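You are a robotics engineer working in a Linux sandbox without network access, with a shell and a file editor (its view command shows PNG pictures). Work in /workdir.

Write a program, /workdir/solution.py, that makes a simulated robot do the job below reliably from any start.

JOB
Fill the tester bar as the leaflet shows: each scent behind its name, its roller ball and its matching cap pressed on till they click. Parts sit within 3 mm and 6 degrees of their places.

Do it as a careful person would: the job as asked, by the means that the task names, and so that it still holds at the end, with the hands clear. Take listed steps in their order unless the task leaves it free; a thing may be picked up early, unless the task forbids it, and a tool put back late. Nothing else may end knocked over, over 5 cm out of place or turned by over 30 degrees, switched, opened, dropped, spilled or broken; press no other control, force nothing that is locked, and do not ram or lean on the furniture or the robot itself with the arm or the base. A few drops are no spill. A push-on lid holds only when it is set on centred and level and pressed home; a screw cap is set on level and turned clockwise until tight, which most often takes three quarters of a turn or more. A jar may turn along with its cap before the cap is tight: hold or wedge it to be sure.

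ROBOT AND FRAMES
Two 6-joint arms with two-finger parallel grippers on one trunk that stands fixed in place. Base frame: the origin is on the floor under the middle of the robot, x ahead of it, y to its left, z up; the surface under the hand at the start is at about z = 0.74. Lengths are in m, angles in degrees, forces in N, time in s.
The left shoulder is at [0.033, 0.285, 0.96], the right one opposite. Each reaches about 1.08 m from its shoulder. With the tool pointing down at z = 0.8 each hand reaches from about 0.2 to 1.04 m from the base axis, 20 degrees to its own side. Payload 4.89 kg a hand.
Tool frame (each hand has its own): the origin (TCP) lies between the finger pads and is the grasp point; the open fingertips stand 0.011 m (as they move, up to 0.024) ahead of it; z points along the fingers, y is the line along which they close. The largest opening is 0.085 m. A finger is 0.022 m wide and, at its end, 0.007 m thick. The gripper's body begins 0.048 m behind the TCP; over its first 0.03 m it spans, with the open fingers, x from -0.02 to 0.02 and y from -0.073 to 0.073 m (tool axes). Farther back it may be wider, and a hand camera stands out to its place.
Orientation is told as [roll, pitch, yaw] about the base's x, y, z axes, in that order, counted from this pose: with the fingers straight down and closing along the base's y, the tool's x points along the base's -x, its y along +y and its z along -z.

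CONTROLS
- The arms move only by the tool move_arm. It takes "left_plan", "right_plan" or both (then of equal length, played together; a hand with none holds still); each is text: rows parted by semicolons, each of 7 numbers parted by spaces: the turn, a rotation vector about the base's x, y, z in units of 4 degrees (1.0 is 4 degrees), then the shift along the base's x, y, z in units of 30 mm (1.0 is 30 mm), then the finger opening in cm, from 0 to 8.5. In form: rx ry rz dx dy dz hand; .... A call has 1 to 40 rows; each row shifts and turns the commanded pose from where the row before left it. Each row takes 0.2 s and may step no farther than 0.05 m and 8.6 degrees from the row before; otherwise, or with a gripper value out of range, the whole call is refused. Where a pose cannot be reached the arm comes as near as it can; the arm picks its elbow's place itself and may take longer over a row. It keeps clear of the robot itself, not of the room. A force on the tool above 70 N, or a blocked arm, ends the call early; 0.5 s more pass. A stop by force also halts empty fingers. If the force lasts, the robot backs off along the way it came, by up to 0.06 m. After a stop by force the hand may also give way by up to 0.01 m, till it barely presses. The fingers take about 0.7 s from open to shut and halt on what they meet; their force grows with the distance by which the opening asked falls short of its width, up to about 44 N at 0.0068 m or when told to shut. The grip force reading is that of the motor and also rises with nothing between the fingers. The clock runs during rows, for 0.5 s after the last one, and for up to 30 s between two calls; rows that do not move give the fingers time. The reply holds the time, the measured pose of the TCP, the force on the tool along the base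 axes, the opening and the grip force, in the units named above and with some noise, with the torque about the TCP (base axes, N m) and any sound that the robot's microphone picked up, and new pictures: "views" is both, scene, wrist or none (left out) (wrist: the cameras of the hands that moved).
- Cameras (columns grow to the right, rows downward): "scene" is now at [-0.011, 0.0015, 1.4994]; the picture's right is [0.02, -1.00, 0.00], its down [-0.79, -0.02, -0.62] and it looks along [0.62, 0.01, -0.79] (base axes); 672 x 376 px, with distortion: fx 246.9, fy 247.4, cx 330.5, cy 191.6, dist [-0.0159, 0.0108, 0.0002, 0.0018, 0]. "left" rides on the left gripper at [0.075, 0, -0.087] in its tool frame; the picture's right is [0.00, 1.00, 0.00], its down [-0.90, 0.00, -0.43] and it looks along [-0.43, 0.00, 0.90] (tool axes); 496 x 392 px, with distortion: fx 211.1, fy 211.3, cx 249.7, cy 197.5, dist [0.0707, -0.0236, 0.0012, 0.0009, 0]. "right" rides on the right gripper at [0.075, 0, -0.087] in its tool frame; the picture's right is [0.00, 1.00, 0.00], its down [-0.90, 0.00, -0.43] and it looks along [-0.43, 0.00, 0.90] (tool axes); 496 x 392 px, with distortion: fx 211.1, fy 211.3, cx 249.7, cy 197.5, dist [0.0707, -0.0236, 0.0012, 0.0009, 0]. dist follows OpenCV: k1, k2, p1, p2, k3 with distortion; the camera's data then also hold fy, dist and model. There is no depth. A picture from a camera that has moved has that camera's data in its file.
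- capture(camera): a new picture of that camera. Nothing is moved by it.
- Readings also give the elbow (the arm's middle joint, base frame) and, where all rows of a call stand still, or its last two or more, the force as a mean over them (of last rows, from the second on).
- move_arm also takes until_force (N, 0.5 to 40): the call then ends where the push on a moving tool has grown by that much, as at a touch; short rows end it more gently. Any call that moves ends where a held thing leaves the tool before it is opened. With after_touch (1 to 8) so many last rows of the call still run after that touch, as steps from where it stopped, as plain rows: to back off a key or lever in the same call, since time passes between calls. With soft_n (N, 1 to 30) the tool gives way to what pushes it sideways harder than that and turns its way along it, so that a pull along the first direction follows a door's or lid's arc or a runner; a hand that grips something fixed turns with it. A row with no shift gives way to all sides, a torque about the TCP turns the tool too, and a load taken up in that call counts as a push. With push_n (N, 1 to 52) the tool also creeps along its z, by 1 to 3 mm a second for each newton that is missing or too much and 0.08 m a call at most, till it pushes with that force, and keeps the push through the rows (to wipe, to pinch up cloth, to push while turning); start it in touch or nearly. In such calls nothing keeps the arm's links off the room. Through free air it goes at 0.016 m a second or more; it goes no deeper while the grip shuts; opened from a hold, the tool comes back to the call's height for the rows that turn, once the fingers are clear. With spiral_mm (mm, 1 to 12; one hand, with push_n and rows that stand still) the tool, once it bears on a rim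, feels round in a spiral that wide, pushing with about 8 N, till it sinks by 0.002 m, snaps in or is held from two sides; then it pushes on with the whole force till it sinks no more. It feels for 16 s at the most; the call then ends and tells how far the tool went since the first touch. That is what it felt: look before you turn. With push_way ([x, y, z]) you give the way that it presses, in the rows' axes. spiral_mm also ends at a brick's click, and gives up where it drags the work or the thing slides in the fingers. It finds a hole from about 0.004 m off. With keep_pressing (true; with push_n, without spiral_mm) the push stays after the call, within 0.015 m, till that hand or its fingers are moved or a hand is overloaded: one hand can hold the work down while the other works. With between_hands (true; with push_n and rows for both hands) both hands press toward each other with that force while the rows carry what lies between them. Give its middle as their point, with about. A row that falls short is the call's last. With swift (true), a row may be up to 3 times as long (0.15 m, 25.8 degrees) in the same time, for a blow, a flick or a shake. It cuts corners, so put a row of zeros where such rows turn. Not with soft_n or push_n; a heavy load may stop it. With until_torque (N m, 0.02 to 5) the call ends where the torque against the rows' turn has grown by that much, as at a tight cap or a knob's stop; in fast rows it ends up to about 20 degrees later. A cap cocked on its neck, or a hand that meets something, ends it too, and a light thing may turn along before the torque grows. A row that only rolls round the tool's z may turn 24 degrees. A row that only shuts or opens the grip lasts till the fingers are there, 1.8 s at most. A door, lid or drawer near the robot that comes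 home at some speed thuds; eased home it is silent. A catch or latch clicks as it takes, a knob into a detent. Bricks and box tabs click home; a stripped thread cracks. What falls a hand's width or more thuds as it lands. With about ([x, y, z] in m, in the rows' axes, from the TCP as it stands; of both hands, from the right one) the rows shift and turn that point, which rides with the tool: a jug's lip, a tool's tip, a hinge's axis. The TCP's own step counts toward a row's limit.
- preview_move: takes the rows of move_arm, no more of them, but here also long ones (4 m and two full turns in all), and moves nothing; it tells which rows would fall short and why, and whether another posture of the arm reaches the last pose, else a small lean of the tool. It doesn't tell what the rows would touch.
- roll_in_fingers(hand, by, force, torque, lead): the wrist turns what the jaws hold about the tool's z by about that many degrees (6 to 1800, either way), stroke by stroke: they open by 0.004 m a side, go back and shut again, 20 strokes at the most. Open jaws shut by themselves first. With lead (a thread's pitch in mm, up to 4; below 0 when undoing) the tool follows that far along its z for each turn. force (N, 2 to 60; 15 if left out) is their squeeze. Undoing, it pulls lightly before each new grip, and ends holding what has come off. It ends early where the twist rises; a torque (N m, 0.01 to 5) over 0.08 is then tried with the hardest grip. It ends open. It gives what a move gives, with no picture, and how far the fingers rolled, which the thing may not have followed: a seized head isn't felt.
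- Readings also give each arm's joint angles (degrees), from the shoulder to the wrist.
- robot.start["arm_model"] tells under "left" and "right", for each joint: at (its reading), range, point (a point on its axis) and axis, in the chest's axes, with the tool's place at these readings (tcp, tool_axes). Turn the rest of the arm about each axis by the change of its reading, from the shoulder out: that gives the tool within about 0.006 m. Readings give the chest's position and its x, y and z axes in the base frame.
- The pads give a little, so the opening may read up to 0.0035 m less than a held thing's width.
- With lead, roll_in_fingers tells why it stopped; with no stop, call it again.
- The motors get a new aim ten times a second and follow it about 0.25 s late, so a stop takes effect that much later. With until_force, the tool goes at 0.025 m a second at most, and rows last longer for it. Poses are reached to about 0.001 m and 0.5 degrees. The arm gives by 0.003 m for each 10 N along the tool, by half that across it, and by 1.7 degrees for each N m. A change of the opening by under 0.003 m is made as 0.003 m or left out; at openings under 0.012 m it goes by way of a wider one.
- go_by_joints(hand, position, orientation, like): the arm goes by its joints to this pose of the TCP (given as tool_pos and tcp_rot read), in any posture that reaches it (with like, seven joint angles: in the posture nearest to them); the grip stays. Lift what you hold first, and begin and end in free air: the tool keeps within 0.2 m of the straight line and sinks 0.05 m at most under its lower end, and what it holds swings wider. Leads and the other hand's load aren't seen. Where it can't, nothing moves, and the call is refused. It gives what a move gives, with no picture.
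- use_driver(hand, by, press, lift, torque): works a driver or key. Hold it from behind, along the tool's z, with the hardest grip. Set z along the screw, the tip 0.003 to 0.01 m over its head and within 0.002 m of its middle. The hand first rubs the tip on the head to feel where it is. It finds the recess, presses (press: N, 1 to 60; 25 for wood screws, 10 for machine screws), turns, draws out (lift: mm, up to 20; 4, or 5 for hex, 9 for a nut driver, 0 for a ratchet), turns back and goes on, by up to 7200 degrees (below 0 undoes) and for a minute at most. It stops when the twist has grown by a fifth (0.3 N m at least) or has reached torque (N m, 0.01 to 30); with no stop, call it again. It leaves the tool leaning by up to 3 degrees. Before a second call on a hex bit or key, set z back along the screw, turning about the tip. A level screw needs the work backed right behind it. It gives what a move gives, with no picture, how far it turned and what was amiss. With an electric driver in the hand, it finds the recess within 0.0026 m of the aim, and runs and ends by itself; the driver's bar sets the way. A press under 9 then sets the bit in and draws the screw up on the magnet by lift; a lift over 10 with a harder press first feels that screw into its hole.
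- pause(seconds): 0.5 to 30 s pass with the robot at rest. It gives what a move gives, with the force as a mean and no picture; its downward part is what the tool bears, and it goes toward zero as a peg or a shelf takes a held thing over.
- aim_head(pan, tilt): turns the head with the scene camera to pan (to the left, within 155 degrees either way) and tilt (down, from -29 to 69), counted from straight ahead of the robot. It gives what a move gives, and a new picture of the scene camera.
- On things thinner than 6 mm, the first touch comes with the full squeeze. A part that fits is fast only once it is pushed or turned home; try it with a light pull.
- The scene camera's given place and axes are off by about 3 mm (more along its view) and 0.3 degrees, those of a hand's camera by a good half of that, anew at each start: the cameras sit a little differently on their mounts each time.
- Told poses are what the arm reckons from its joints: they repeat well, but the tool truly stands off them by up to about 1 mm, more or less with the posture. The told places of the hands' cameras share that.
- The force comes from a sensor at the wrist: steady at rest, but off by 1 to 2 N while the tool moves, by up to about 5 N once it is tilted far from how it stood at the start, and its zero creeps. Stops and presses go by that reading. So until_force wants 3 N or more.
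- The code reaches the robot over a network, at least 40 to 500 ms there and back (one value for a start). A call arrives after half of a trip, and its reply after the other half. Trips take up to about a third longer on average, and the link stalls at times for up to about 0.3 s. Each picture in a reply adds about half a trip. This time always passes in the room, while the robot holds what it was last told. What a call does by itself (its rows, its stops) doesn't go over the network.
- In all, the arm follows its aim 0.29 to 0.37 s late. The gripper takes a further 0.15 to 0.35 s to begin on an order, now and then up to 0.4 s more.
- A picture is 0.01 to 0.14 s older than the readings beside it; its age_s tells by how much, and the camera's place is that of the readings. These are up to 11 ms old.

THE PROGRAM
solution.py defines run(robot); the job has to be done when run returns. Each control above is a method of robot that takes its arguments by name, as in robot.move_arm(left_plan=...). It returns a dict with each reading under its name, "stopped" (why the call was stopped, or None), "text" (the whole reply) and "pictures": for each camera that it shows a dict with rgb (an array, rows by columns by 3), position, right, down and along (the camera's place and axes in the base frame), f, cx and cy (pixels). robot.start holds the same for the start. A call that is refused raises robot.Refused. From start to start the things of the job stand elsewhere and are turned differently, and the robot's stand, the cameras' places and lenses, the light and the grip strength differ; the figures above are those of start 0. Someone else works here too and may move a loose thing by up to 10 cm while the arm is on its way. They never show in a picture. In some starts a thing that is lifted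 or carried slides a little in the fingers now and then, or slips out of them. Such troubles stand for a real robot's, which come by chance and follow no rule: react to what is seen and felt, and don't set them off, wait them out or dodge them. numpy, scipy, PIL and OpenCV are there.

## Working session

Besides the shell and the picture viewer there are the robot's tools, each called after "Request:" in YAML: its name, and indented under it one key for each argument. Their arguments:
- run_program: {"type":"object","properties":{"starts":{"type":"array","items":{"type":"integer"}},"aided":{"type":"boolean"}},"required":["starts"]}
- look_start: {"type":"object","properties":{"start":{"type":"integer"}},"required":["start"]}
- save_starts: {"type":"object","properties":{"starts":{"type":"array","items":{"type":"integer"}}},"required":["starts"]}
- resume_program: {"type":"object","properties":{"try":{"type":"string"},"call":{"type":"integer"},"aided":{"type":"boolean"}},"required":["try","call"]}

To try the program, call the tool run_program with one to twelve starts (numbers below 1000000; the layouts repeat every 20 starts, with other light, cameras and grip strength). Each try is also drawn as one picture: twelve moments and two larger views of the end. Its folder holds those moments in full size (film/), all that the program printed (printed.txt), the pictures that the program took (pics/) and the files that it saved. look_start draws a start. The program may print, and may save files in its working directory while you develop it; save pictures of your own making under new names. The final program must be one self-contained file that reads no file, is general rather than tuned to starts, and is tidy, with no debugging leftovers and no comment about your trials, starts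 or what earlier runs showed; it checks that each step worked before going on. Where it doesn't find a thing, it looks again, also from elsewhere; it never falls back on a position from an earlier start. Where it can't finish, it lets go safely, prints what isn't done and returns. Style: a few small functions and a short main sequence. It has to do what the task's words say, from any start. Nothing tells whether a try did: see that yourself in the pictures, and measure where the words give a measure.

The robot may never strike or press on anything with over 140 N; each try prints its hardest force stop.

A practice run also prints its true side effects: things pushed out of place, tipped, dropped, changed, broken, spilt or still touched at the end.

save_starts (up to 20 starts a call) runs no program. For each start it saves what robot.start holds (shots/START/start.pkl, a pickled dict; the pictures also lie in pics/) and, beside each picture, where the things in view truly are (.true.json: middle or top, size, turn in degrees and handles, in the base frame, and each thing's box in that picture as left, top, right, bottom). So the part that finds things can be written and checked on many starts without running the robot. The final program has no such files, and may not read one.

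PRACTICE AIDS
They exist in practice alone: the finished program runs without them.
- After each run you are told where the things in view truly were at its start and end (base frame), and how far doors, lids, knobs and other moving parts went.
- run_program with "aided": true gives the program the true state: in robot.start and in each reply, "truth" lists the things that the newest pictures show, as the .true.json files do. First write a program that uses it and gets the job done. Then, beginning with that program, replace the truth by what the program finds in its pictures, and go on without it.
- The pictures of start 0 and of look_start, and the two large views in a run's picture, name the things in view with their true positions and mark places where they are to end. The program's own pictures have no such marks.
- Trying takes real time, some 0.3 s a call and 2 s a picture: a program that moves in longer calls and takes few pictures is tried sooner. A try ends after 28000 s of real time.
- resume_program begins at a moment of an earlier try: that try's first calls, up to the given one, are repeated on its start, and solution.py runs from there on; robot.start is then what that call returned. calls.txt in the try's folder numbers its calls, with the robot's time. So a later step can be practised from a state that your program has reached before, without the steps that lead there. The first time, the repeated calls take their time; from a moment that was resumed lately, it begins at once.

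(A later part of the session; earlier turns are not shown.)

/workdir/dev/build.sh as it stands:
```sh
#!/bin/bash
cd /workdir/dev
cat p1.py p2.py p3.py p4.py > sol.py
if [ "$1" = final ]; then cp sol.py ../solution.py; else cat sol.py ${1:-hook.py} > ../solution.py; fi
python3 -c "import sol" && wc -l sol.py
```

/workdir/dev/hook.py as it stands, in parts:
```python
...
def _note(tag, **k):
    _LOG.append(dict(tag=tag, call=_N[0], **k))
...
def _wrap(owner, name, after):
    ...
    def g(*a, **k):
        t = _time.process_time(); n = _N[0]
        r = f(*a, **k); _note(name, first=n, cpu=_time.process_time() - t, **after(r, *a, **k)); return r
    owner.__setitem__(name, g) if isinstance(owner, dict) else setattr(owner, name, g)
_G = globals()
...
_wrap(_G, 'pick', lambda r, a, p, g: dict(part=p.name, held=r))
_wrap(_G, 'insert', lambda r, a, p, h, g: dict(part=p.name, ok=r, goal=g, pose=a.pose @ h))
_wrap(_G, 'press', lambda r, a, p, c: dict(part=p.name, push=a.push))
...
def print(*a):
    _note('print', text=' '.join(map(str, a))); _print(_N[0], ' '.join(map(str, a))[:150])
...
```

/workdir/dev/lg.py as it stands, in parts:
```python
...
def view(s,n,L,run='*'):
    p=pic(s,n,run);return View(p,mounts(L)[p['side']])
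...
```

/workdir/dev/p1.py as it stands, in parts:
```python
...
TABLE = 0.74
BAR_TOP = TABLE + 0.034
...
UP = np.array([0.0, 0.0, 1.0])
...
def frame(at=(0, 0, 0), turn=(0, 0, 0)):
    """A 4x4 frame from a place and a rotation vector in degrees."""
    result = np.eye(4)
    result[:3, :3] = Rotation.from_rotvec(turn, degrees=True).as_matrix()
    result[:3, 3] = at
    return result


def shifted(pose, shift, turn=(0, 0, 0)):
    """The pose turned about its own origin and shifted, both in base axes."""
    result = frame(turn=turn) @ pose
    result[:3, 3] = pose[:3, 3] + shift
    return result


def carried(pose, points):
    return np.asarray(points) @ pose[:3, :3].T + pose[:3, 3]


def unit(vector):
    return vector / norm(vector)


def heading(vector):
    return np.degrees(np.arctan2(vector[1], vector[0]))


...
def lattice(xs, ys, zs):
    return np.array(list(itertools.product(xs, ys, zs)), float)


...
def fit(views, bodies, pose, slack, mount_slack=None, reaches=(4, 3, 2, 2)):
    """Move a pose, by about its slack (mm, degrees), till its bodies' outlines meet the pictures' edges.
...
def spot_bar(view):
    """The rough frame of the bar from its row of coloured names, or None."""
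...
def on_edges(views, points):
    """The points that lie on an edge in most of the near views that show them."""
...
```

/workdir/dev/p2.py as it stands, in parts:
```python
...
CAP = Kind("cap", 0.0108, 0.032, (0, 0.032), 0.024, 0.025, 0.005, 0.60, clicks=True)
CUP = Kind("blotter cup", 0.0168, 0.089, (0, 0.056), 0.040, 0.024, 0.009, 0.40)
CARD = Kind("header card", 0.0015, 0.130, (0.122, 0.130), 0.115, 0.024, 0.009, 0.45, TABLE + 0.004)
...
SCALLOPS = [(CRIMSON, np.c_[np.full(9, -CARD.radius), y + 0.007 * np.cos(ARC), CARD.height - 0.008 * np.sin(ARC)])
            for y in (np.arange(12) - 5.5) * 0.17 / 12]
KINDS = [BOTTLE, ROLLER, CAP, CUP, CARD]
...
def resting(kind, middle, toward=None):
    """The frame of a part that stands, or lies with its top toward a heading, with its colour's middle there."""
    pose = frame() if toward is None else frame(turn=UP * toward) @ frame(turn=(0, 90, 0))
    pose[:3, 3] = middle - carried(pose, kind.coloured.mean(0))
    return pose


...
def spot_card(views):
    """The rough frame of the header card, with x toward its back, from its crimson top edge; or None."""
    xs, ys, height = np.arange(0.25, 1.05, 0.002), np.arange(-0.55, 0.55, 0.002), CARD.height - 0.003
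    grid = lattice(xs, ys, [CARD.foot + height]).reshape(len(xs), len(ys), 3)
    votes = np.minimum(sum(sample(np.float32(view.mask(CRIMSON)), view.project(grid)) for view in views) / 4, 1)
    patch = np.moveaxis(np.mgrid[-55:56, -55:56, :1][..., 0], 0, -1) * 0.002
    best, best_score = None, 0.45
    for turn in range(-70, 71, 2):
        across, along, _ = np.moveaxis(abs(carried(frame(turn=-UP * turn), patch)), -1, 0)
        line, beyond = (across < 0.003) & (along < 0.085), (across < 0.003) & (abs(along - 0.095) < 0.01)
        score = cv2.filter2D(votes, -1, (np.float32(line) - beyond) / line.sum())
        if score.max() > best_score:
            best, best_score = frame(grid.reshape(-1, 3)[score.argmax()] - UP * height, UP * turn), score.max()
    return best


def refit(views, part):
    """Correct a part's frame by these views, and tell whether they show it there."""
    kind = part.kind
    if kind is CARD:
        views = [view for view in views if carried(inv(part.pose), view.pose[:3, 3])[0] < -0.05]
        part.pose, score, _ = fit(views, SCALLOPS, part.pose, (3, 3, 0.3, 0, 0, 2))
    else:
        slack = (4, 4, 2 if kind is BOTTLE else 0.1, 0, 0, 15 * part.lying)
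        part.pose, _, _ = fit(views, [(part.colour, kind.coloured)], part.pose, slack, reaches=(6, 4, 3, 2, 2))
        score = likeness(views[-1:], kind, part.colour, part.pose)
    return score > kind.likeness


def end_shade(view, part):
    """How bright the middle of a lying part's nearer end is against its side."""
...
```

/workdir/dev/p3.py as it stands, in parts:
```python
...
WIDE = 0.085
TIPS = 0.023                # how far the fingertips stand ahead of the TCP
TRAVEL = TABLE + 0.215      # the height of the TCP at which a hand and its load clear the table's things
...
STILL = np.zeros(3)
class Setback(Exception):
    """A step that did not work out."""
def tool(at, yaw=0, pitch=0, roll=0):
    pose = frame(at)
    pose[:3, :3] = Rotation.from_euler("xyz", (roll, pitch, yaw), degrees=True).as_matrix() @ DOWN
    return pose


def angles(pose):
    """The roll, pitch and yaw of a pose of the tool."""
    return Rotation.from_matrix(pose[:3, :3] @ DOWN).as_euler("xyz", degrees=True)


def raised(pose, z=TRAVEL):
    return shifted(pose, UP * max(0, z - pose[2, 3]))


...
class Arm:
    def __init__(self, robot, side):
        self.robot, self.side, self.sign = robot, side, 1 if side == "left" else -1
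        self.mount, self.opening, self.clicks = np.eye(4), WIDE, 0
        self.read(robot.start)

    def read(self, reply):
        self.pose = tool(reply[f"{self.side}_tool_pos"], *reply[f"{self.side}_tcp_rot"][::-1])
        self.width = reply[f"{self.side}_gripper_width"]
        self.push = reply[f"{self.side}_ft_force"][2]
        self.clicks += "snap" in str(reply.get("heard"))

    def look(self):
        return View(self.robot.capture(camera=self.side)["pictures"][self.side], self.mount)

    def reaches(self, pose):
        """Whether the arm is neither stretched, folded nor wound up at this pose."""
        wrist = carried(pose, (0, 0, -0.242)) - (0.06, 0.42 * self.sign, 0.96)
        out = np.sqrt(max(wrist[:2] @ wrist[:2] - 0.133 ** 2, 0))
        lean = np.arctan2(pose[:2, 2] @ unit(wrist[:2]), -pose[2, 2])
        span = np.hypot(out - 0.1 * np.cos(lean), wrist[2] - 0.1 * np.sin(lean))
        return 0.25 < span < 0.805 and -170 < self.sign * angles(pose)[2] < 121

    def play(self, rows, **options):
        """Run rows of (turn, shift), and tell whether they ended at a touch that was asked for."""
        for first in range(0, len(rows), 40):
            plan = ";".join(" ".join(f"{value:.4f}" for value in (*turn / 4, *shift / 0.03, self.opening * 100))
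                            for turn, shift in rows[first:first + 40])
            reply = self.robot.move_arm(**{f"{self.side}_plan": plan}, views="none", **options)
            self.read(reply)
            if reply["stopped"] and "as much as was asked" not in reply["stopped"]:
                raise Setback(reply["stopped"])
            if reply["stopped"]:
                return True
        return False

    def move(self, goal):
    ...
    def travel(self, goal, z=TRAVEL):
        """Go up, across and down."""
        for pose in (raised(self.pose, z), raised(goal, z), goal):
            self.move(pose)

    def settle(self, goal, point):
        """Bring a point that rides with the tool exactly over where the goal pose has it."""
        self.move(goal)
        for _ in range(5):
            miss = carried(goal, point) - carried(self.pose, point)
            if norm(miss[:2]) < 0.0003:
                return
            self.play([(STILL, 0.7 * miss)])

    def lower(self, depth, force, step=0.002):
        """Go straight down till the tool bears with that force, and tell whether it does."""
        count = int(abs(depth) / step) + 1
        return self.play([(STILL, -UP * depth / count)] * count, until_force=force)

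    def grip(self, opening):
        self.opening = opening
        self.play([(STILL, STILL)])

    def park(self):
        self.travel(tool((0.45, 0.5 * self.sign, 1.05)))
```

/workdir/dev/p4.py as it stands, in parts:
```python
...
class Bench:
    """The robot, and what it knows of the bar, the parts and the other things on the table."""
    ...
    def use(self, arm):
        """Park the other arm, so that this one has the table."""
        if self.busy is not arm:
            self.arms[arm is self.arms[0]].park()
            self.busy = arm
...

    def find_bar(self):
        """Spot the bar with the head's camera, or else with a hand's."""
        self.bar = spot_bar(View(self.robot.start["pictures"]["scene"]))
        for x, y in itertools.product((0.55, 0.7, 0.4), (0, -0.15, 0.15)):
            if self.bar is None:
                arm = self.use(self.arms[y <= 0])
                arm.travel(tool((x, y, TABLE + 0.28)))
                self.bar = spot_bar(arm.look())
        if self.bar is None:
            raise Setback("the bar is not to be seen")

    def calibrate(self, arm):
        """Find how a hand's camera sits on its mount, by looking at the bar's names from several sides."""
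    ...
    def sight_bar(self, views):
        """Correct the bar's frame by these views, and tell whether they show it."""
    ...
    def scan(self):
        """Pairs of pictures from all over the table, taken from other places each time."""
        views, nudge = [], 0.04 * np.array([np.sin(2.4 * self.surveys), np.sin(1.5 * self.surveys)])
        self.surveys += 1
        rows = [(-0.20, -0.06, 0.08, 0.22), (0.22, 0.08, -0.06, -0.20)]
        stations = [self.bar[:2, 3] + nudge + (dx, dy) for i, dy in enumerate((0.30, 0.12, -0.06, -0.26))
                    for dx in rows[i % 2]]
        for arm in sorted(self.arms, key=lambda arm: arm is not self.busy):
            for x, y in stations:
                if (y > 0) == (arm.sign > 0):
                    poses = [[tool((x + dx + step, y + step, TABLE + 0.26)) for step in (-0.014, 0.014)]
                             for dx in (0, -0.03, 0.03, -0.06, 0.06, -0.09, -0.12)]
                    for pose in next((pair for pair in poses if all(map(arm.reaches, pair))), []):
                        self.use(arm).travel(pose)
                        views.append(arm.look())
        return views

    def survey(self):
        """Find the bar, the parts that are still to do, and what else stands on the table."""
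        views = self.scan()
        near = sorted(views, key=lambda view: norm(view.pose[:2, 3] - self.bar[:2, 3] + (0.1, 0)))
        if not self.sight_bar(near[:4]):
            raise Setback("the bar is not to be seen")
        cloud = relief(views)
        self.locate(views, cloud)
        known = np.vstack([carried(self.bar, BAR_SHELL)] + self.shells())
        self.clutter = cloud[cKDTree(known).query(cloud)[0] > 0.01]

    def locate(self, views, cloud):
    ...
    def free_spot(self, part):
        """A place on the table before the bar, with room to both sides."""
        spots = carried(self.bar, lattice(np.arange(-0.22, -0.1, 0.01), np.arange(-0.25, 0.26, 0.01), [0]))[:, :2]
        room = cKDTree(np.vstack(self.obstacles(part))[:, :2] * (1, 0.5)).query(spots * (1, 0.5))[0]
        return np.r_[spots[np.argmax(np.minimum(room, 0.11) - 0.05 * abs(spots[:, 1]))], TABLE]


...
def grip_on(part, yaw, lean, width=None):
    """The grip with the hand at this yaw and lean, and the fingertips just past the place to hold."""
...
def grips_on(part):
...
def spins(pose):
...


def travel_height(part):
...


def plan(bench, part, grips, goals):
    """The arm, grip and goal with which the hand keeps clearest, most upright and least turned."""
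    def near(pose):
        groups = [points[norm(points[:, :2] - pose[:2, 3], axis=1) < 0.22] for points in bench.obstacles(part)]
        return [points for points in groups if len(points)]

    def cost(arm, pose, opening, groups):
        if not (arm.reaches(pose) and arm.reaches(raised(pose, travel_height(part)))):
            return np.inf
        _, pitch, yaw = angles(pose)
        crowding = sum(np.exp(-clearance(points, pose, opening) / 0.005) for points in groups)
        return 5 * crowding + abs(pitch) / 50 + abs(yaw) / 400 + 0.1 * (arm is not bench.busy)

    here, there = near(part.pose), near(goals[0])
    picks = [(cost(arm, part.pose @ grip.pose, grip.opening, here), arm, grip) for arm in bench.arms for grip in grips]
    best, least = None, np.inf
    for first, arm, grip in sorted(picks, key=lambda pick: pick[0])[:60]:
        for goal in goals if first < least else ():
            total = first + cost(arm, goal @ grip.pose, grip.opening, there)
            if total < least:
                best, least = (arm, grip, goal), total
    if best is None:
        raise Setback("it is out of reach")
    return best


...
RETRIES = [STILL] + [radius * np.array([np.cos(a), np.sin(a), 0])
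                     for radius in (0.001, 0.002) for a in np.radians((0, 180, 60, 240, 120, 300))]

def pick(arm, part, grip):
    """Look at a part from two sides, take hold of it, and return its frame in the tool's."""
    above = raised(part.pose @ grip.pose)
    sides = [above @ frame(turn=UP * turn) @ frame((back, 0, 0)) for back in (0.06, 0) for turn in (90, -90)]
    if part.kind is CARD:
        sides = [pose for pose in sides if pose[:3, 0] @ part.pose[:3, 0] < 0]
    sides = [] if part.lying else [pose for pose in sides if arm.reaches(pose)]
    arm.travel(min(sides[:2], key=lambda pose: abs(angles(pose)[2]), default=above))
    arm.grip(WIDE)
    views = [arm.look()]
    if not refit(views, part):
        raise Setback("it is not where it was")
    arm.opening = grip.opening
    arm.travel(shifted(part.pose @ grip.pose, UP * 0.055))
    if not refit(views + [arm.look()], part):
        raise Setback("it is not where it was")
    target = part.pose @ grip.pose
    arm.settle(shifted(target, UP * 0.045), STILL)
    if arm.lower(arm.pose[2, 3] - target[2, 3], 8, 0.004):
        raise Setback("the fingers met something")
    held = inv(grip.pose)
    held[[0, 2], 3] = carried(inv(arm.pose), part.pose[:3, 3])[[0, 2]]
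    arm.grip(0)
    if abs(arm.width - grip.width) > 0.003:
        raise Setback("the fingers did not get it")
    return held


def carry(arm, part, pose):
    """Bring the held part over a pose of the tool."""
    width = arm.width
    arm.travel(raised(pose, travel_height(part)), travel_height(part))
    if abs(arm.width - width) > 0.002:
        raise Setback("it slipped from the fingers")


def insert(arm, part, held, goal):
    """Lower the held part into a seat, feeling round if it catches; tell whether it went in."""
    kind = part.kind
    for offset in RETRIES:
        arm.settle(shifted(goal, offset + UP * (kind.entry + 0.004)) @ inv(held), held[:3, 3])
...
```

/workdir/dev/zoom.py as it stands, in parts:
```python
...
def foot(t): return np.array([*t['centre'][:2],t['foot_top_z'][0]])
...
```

```bash
cd /workdir/dev; cp p2.py p2_old.py; cp p3.py p3_old.py; cp p4.py p4_old.py; python3 - <<'E'
s=open('p2.py').read()
s=s.replace('''0.040, 0.024, 0.009, 0.40)''','''0.040, 0.024, 0.009, 0.33)''')
s=s.replace('''    best, best_score = None, 0.45
''','''    best, best_score = None, 0.35
''')
s=s.replace('''        score = cv2.filter2D(votes, -1, (np.float32(line) - beyond) / line.sum())
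''','''        beside = (abs(across - 0.012) < 0.003) & (along < 0.085)
        score = cv2.filter2D(votes, -1, (np.float32(line) - beyond - 0.35 * beside) / line.sum())
''')
s=s.replace('''        part.pose, score, _ = fit(views, SCALLOPS, part.pose, (3, 3, 0.3, 0, 0, 2))
''','''        if not views:
            return False
        part.pose, score, _ = fit(views, SCALLOPS, part.pose, (3, 3, 0.3, 0, 0, 2))
''')
open('p2.py','w').write(s)

s=open('p3.py').read()
s=s.replace('''        self.mount, self.opening, self.clicks = np.eye(4), WIDE, 0
''','''        self.mount, self.opening, self.clicks = np.eye(4), WIDE, 0
        self.source = None  # the pose at which the hand took what it holds
''')
a=s.index('    def reaches');b=s.index('    def play')
s=s[:a]+'''    def reaches(self, pose):
        """Whether the arm is neither stretched, folded nor wound up at this pose, and clear of the robot."""
        wrist, yaw = carried(pose, (0, 0, -0.242)), self.sign * angles(pose)[2]
        ahead, aside = wrist[0], self.sign * wrist[1]
        wrist = wrist - (0.06, 0.42 * self.sign, 0.96)
        out = np.sqrt(max(wrist[:2] @ wrist[:2] - 0.133 ** 2, 0))
        lean = np.arctan2(pose[:2, 2] @ unit(wrist[:2]), -pose[2, 2])
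        span = np.hypot(out - 0.1 * np.cos(lean), wrist[2] - 0.1 * np.sin(lean))
        return (0.25 < span < 0.805 and (-170 if aside < 0.4 else -130) < yaw < 121
                and ahead > (0.2 if abs(aside) < 0.14 else 0.34) and aside > -0.33)

'''+s[b:]
a=s.index('    def settle');b=s.index('    def lower')
s=s[:a]+'''    def settle(self, goal, point):
        """Bring a point that rides with the tool closely over where the goal pose has it."""
        self.move(goal)
        for _ in range(3):
            miss = carried(goal, point) - carried(self.pose, point)
            if norm(miss[:2]) > 0.0005:
                self.play([(STILL, 0.7 * miss)])

'''+s[b:]
s=s.replace('''    def grip(self, opening):
        self.opening = opening
        self.play([(STILL, STILL)])
''','''    def grip(self, opening):
        self.opening, self.source = opening, None
        self.play([(STILL, STILL)])
''')
open('p3.py','w').write(s)

s=open('p4.py').read()
s=s.replace('''                        self.use(arm).travel(pose)
                        views.append(arm.look())
''','''                        views.append(self.use(arm).look_from(pose))
''')
s=s.replace('''                arm.travel(tool((x, y, TABLE + 0.28)))
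                self.bar = spot_bar(arm.look())
''','''                self.bar = spot_bar(arm.look_from(tool((x, y, TABLE + 0.28))))
''')
s=s.replace('''        self.clutter = cloud[cKDTree(known).query(cloud)[0] > 0.01]
''','''        self.clutter = on_edges(views, cloud[cKDTree(known).query(cloud)[0] > 0.013])
''')
s=s.replace('''        spots = carried(self.bar, lattice(np.arange(-0.22, -0.1, 0.01), np.arange(-0.25, 0.26, 0.01), [0]))[:, :2]
''','''        spots = lattice(np.arange(0.38, 0.55, 0.01), np.arange(-0.2, 0.21, 0.01), [0])[:, :2]
''')
s=s.replace("0.05 * abs(spots[:, 1])","0.1 * abs(spots[:, 1])")
s=s.replace('''        return 5 * crowding + abs(pitch) / 50''','''        return 5 * crowding + abs(pitch) / 30''')
s=s.replace("key=lambda pick: pick[0])[:60]:","key=lambda pick: pick[0]):")
a=s.index('def pick(');
s=s[:a]+'''def pick(arm, part, grip):
    """Look at a part from two sides, take hold of it, and return its frame in the tool's."""
    above = raised(part.pose @ grip.pose)
    sides = [above @ frame(turn=UP * turn) @ frame((back, 0, 0)) for back in (0.06, 0) for turn in (90, -90)]
    if part.kind is CARD:
        sides = [pose for pose in sides if pose[:3, 0] @ part.pose[:3, 0] < 0]
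    sides = [] if part.lying else [pose for pose in sides if arm.reaches(pose)]
    views = [arm.look_from(min(sides[:2], key=lambda pose: abs(angles(pose)[2]), default=above))]
    if not refit(views, part):
        raise Setback("it is not where it was")
    arm.opening = grip.opening
    arm.travel(shifted(part.pose @ grip.pose, UP * 0.055))
    if not refit(views + [arm.look()], part):
        raise Setback("it is not where it was")
    target = part.pose @ grip.pose
    arm.move(shifted(target, UP * 0.045))
    if arm.lower(arm.pose[2, 3] - target[2, 3], 8, 0.004):
        raise Setback("the fingers met something")
    held = inv(grip.pose)
    held[[0, 2], 3] = carried(inv(arm.pose), part.pose[:3, 3])[[0, 2]]
    arm.grip(0)
    if abs(arm.width - grip.width) > 0.002:
        arm.grip(max(grip.opening, arm.width + 0.006))
        raise Setback("the fingers did not get it")
    arm.source = arm.pose
    return held


def carry(arm, part, pose):
    """Bring the held part over a pose of the tool."""
    width = arm.width
    arm.travel(raised(pose, travel_height(part)), travel_height(part))
    if abs(arm.width - width) > 0.002:
        raise Setback("it slipped from the fingers")


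def look_at_seat(bench, arm, part):
    """Bring the held part over its seat, keeping it upright, and see where the bar now stands."""
    over = tool(np.r_[carried(bench.bar, part.seat)[:2], BAR_TOP], 0, angles(arm.pose)[1]) @ frame(-UP * 0.18)
    for shift in ((0, 0, 0), (-0.06, 0, 0), (-0.06, 0.08, 0), (-0.06, -0.08, 0), (0.05, 0, 0.04)):
        station = raised(shifted(over, shift), travel_height(part))
        if arm.reaches(station):
            carry(arm, part, station)
            if bench.sight_bar([arm.look()]):
                return
    raise Setback("the bar is not to be seen")


def insert(arm, part, held, goal):
    """Lower the held part into a seat, feeling round if it catches."""
    kind = part.kind
    carry(arm, part, goal @ inv(held))
    for offset in RETRIES:
        arm.settle(shifted(goal, offset + UP * (kind.entry + 0.008)) @ inv(held), held[:3, 3])
        if not arm.lower(kind.entry + 0.018, 12):
            raise Setback("it met no seat")
        if (arm.pose @ held)[2, 3] < goal[2, 3] + kind.short:
            return
        arm.move(shifted(arm.pose, UP * 0.008))
    raise Setback("it did not go in")


def set_down(arm, pose):
    """Lower what the hand holds till it bears on something near this pose of the tool, and let go."""
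    arm.travel(shifted(pose, UP * 0.03), TRAVEL + 0.04)
    arm.lower(0.04, 5)
    arm.grip(max(arm.width + 0.013, 0.026))


def press(arm, part, clicks):
    """Press on a part's top with the shut fingers till it clicks."""
    top = carried(part.pose, UP * part.kind.height)
    arm.move(shifted(arm.pose, UP * (top[2] + TIPS + 0.02 - arm.pose[2, 3])))
    arm.move(tool(top + UP * (TIPS + 0.015), angles(arm.pose)[2]))
    arm.grip(0)
    unloaded = arm.push
    arm.lower(0.025, 10)
    for _ in range(10):
        if arm.clicks > clicks:
            return
        if arm.push - unloaded < 50:
            arm.play([(STILL, -UP * 0.0015)] * 2)
    raise Setback("it did not click")


def shift_part(bench, part, grips, goals):
    """Move a part to one of these frames on the table."""
    arm, grip, goal = plan(bench, part, grips, goals)
    set_down(arm, goal @ inv(pick(bench.use(arm), part, grip)))
    part.pose = goal


def stand_up(bench, part):
    """Lay a lying part in the open, see which end is its top, and stand it on its foot."""
    spot = bench.free_spot(part)
    shift_part(bench, part, grips_on(part),
               [resting(part.kind, spot + UP * part.kind.radius, toward) for toward in (90, -90)])
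    views = [bench.busy.look_from(tool(part.middle - 0.075 * toward + UP * 0.13, heading(toward)))
             for toward in (part.pose[:3, 2], -part.pose[:3, 2])]
    if not refit(views, part):
        raise Setback("it rolled away")
    if end_shade(views[0], part) > end_shade(views[1], part):
        part.pose = part.pose @ frame(UP * part.kind.height, (180, 0, 0))
    shift_part(bench, part, [grip_on(part, heading(part.pose[:3, 2]), 50)], spins(frame(spot)))


def fit_in(bench, part):
    """Take a standing part and put it in its seat."""
    seat = bench.bar @ frame(part.seat)
    arm, grip, goal = plan(bench, part, grips_on(part), [seat] if part.kind is CARD else spins(seat))
    goal = inv(bench.bar) @ goal
    held = pick(bench.use(arm), part, grip)
    look_at_seat(bench, arm, part)
    clicks, goal = arm.clicks, bench.bar @ goal
    insert(arm, part, held, goal)
    arm.grip(grip.opening)
    part.pose = goal
    if part.kind.clicks and arm.clicks == clicks:
        press(arm, part, clicks)
    part.done = True


def withdraw(arm):
    """Put back whatever the hand holds, and go up."""
    if arm.source is not None and arm.width > 0.001:
        set_down(arm, arm.source)
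    arm.source = None
    arm.move(raised(arm.pose))


def next_part(parts):
    """The part to do next, in the leaflet's order."""
    ready = [part for part in parts if not part.done and part.tries < 4 and (not part.below or part.below.done)]
    return min(ready, key=lambda part: (KINDS.index(part.kind), part.tries, part.lying), default=None)


def fill(bench):
    stale = True
    while part := next_part(bench.parts):
        try:
            if stale or part.pose is None:
                bench.survey()
                stale, part = False, next_part(bench.parts)
            if part.pose is None:
                raise Setback("it is not to be seen")
            if part.lying:
                stand_up(bench, part)
            fit_in(bench, part)
        except Setback as setback:
            print(f"{part.name}: {setback}")
            part.tries, stale = part.tries + 1, True
            withdraw(bench.busy)


def inspect(bench):
    """Look at the filled bar, and strike out the parts that do not show in their seats."""
    arm = bench.busy
    views = [arm.look_from(tool(carried(bench.bar, (-0.06, y, TRAVEL - BAR_TOP)))) for y in (0.1, 0, -0.1)]
    bench.sight_bar(views)
    for part in bench.parts:
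        if part.done and part.kind in (CAP, CUP, CARD):
            seat = part.pose
            seen = refit(sorted(views, key=lambda view: -abs(view.pose[1, 3] - seat[1, 3])), part)
            print("inspect", part.name, seen, np.round((part.pose - seat)[:3, 3] * 1000, 1))
            part.done = seen and norm((part.pose - seat)[:3, 3]) < 0.005


def run(robot):
    bench = Bench(robot)
    try:
        bench.find_bar()
        for arm in bench.arms:
            bench.calibrate(arm)
        fill(bench)
        inspect(bench)
        bench.busy.park()
    except (Setback, robot.Refused) as setback:
        print(f"Stopped: {setback}")
    undone = [part.name for part in bench.parts if not part.done]
    print("Not done: " + ", ".join(undone) if undone else "The tester bar is filled.")
'''
open('p4.py','w').write(s)
s=open('p3.py').read()
s=s.replace('''    def reaches(self''','''    def look_from(self, pose):
        """A view from this pose, with the empty fingers wide open."""
        self.move(raised(self.pose))
        self.opening = WIDE
        self.travel(pose)
        if self.width < WIDE - 0.005:
            self.grip(WIDE)
        return self.look()

    def reaches(self''')
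open('p3.py','w').write(s)
s=open('hook.py').read()
s=s.replace("""        r = f(*a, **k); _note(name, first=n, cpu=_time.process_time() - t, **after(r, *a, **k)); return r
""","""        try: r = f(*a, **k)
        except Setback:
            if name == 'insert': _note(name, first=n, cpu=0, **after(False, *a, **k))
            raise
        _note(name, first=n, cpu=_time.process_time() - t, **after(r, *a, **k)); return r
""").replace("ok=r, goal=g","ok=r is None, goal=g")
open('hook.py','w').write(s)
E
./build.sh; python3 t_plan.py 30 33 2>&1 | head -50
```

```text
927 sol.py
30 survey 10s 8222
    peony bottle         peony tester bottle     0.4   r [0. 0.] [0. 0.] gaps 51 94 0.2s 
    rose bottle          rose tester bottle      0.6   r [ 0. 45.] [  0. -75.] gaps 24 22 0.5s 
    fern bottle          fern tester bottle      0.4   r [0. 0.] [  0. -75.] gaps 136 22 0.4s 
    lilac bottle         lilac tester bottle     2.1   l [0. 0.] [  0. -75.] gaps 13 22 0.2s 
    lagoon bottle        lagoon tester bottle    1.0   l [0. 0.] [  0. -75.] gaps 12 22 0.3s 
    honey bottle         honey tester bottle     1.2   l [0. 0.] [  0. -75.] gaps 13 22 0.2s 
    peony roller ball    roller ball             0.9   r [ 0. 15.] [0. 0.] gaps 16 116 0.1s 
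    rose roller ball     roller ball             1.1   r [ 0. 15.] [  0. -75.] gaps 16 25 0.2s 
    fern roller ball     roller ball             1.2   r [  0. -45.] [  0. -75.] gaps 25 25 0.4s 
    lilac roller ball    roller ball             1.3   r [0. 0.] [  0. -75.] gaps 27 25 0.2s 
    lagoon roller ball   roller ball            45.6   r [0. 0.] [  0. -75.] gaps 26 25 0.2s 
    honey roller ball    roller ball             1.1   r [0. 0.] [  0. -75.] gaps 74 25 0.3s 
    peony cap            tester cap              0.3   r [0. 0.] [  0. -75.] gaps 26 25 0.6s 
    rose cap             tester cap              0.9   r [ 0. 15.] [  0. -75.] gaps 23 21 0.8s 
    fern cap             tester cap              1.1   r [-24. -45.] [-24.  90.] gaps 13 23 0.5s 
    lagoon cap           tester cap              1.1   r [0. 0.] [  0. -75.] gaps 52 25 0.7s 
    lilac cap            tester cap              0.8 L r [  0. -69.] [  0. -90.] gaps 20 67 0.0s [ 0.43 -0.02]
    honey cap            tester cap              1.5 L r [  0. 143.] [  0. -90.] gaps 11 67 0.0s [0.43 0.02]
    blotter cup          blotter cup             1.0   r [0. 0.] [  0. -75.] gaps 188 15 1.7s 
    header card          header card             4.1   l [  0. -90.] [  0. -90.] gaps 129 188 0.0s 
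33 survey 10s 8485
    peony bottle         peony tester bottle     0.8   r [  0. -45.] [0. 2.] gaps 34 84 0.2s 
    rose bottle          rose tester bottle      1.4   r [0. 0.] [  0. -73.] gaps 29 22 0.3s 
    fern bottle          fern tester bottle      1.5   r [ 0. 30.] [  0. -73.] gaps 29 22 0.7s 
    lilac bottle         lilac tester bottle     1.0   r [0. 0.] [  0. -73.] gaps 61 22 0.6s 
    lagoon bottle        lagoon tester bottle    0.6   r [ 0. 30.] [  0. -73.] gaps 28 22 0.5s 
    honey bottle         honey tester bottle     0.6   r [0. 0.] [  0. -73.] gaps 103 22 0.6s 
    peony roller ball    roller ball             1.3   r [  0. -15.] [0. 2.] gaps 16 96 0.2s 
    rose roller ball     roller ball             1.1   r [0. 0.] [  0. -73.] gaps 26 25 0.2s 
    fern roller ball     roller ball             1.3   r [  0. -15.] [  0. -73.] gaps 16 25 0.3s 
    lilac roller ball    roller ball             1.2   r [0. 0.] [  0. -73.] gaps 27 25 0.2s 
    lagoon roller ball   roller ball             1.5   r [ 0. 45.] [  0. -73.] gaps 25 25 0.4s 
    honey roller ball    roller ball             1.5   r [0. 0.] [  0. -73.] gaps 79 25 0.3s 
    peony cap            tester cap              1.5   r [  0. -15.] [  0. -73.] gaps 29 25 0.5s 
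    rose cap             tester cap              1.2   r [ 0. 30.] [  0. -73.] gaps 18 21 0.7s 
    fern cap             tester cap              0.9   r [-12. -30.] [-12.  92.] gaps 5 22 0.5s 
    lilac cap            tester cap              1.3   r [0. 0.] [  0. -73.] gaps 19 21 0.4s 
    lagoon cap           tester cap              1.2   r [0. 0.] [  0. -73.] gaps 25 21 0.4s 
    honey cap            tester cap              0.8   r [-24.  90.] [-24.  77.] gaps 14 21 0.5s 
    blotter cup          blotter cup             1.1   r [24.  0.] [ 24. -73.] gaps 12 25 0.5s 
    header card          header card             6.3   l [ 0. 88.] [ 0. 92.] gaps 109 198 0.0s 
```

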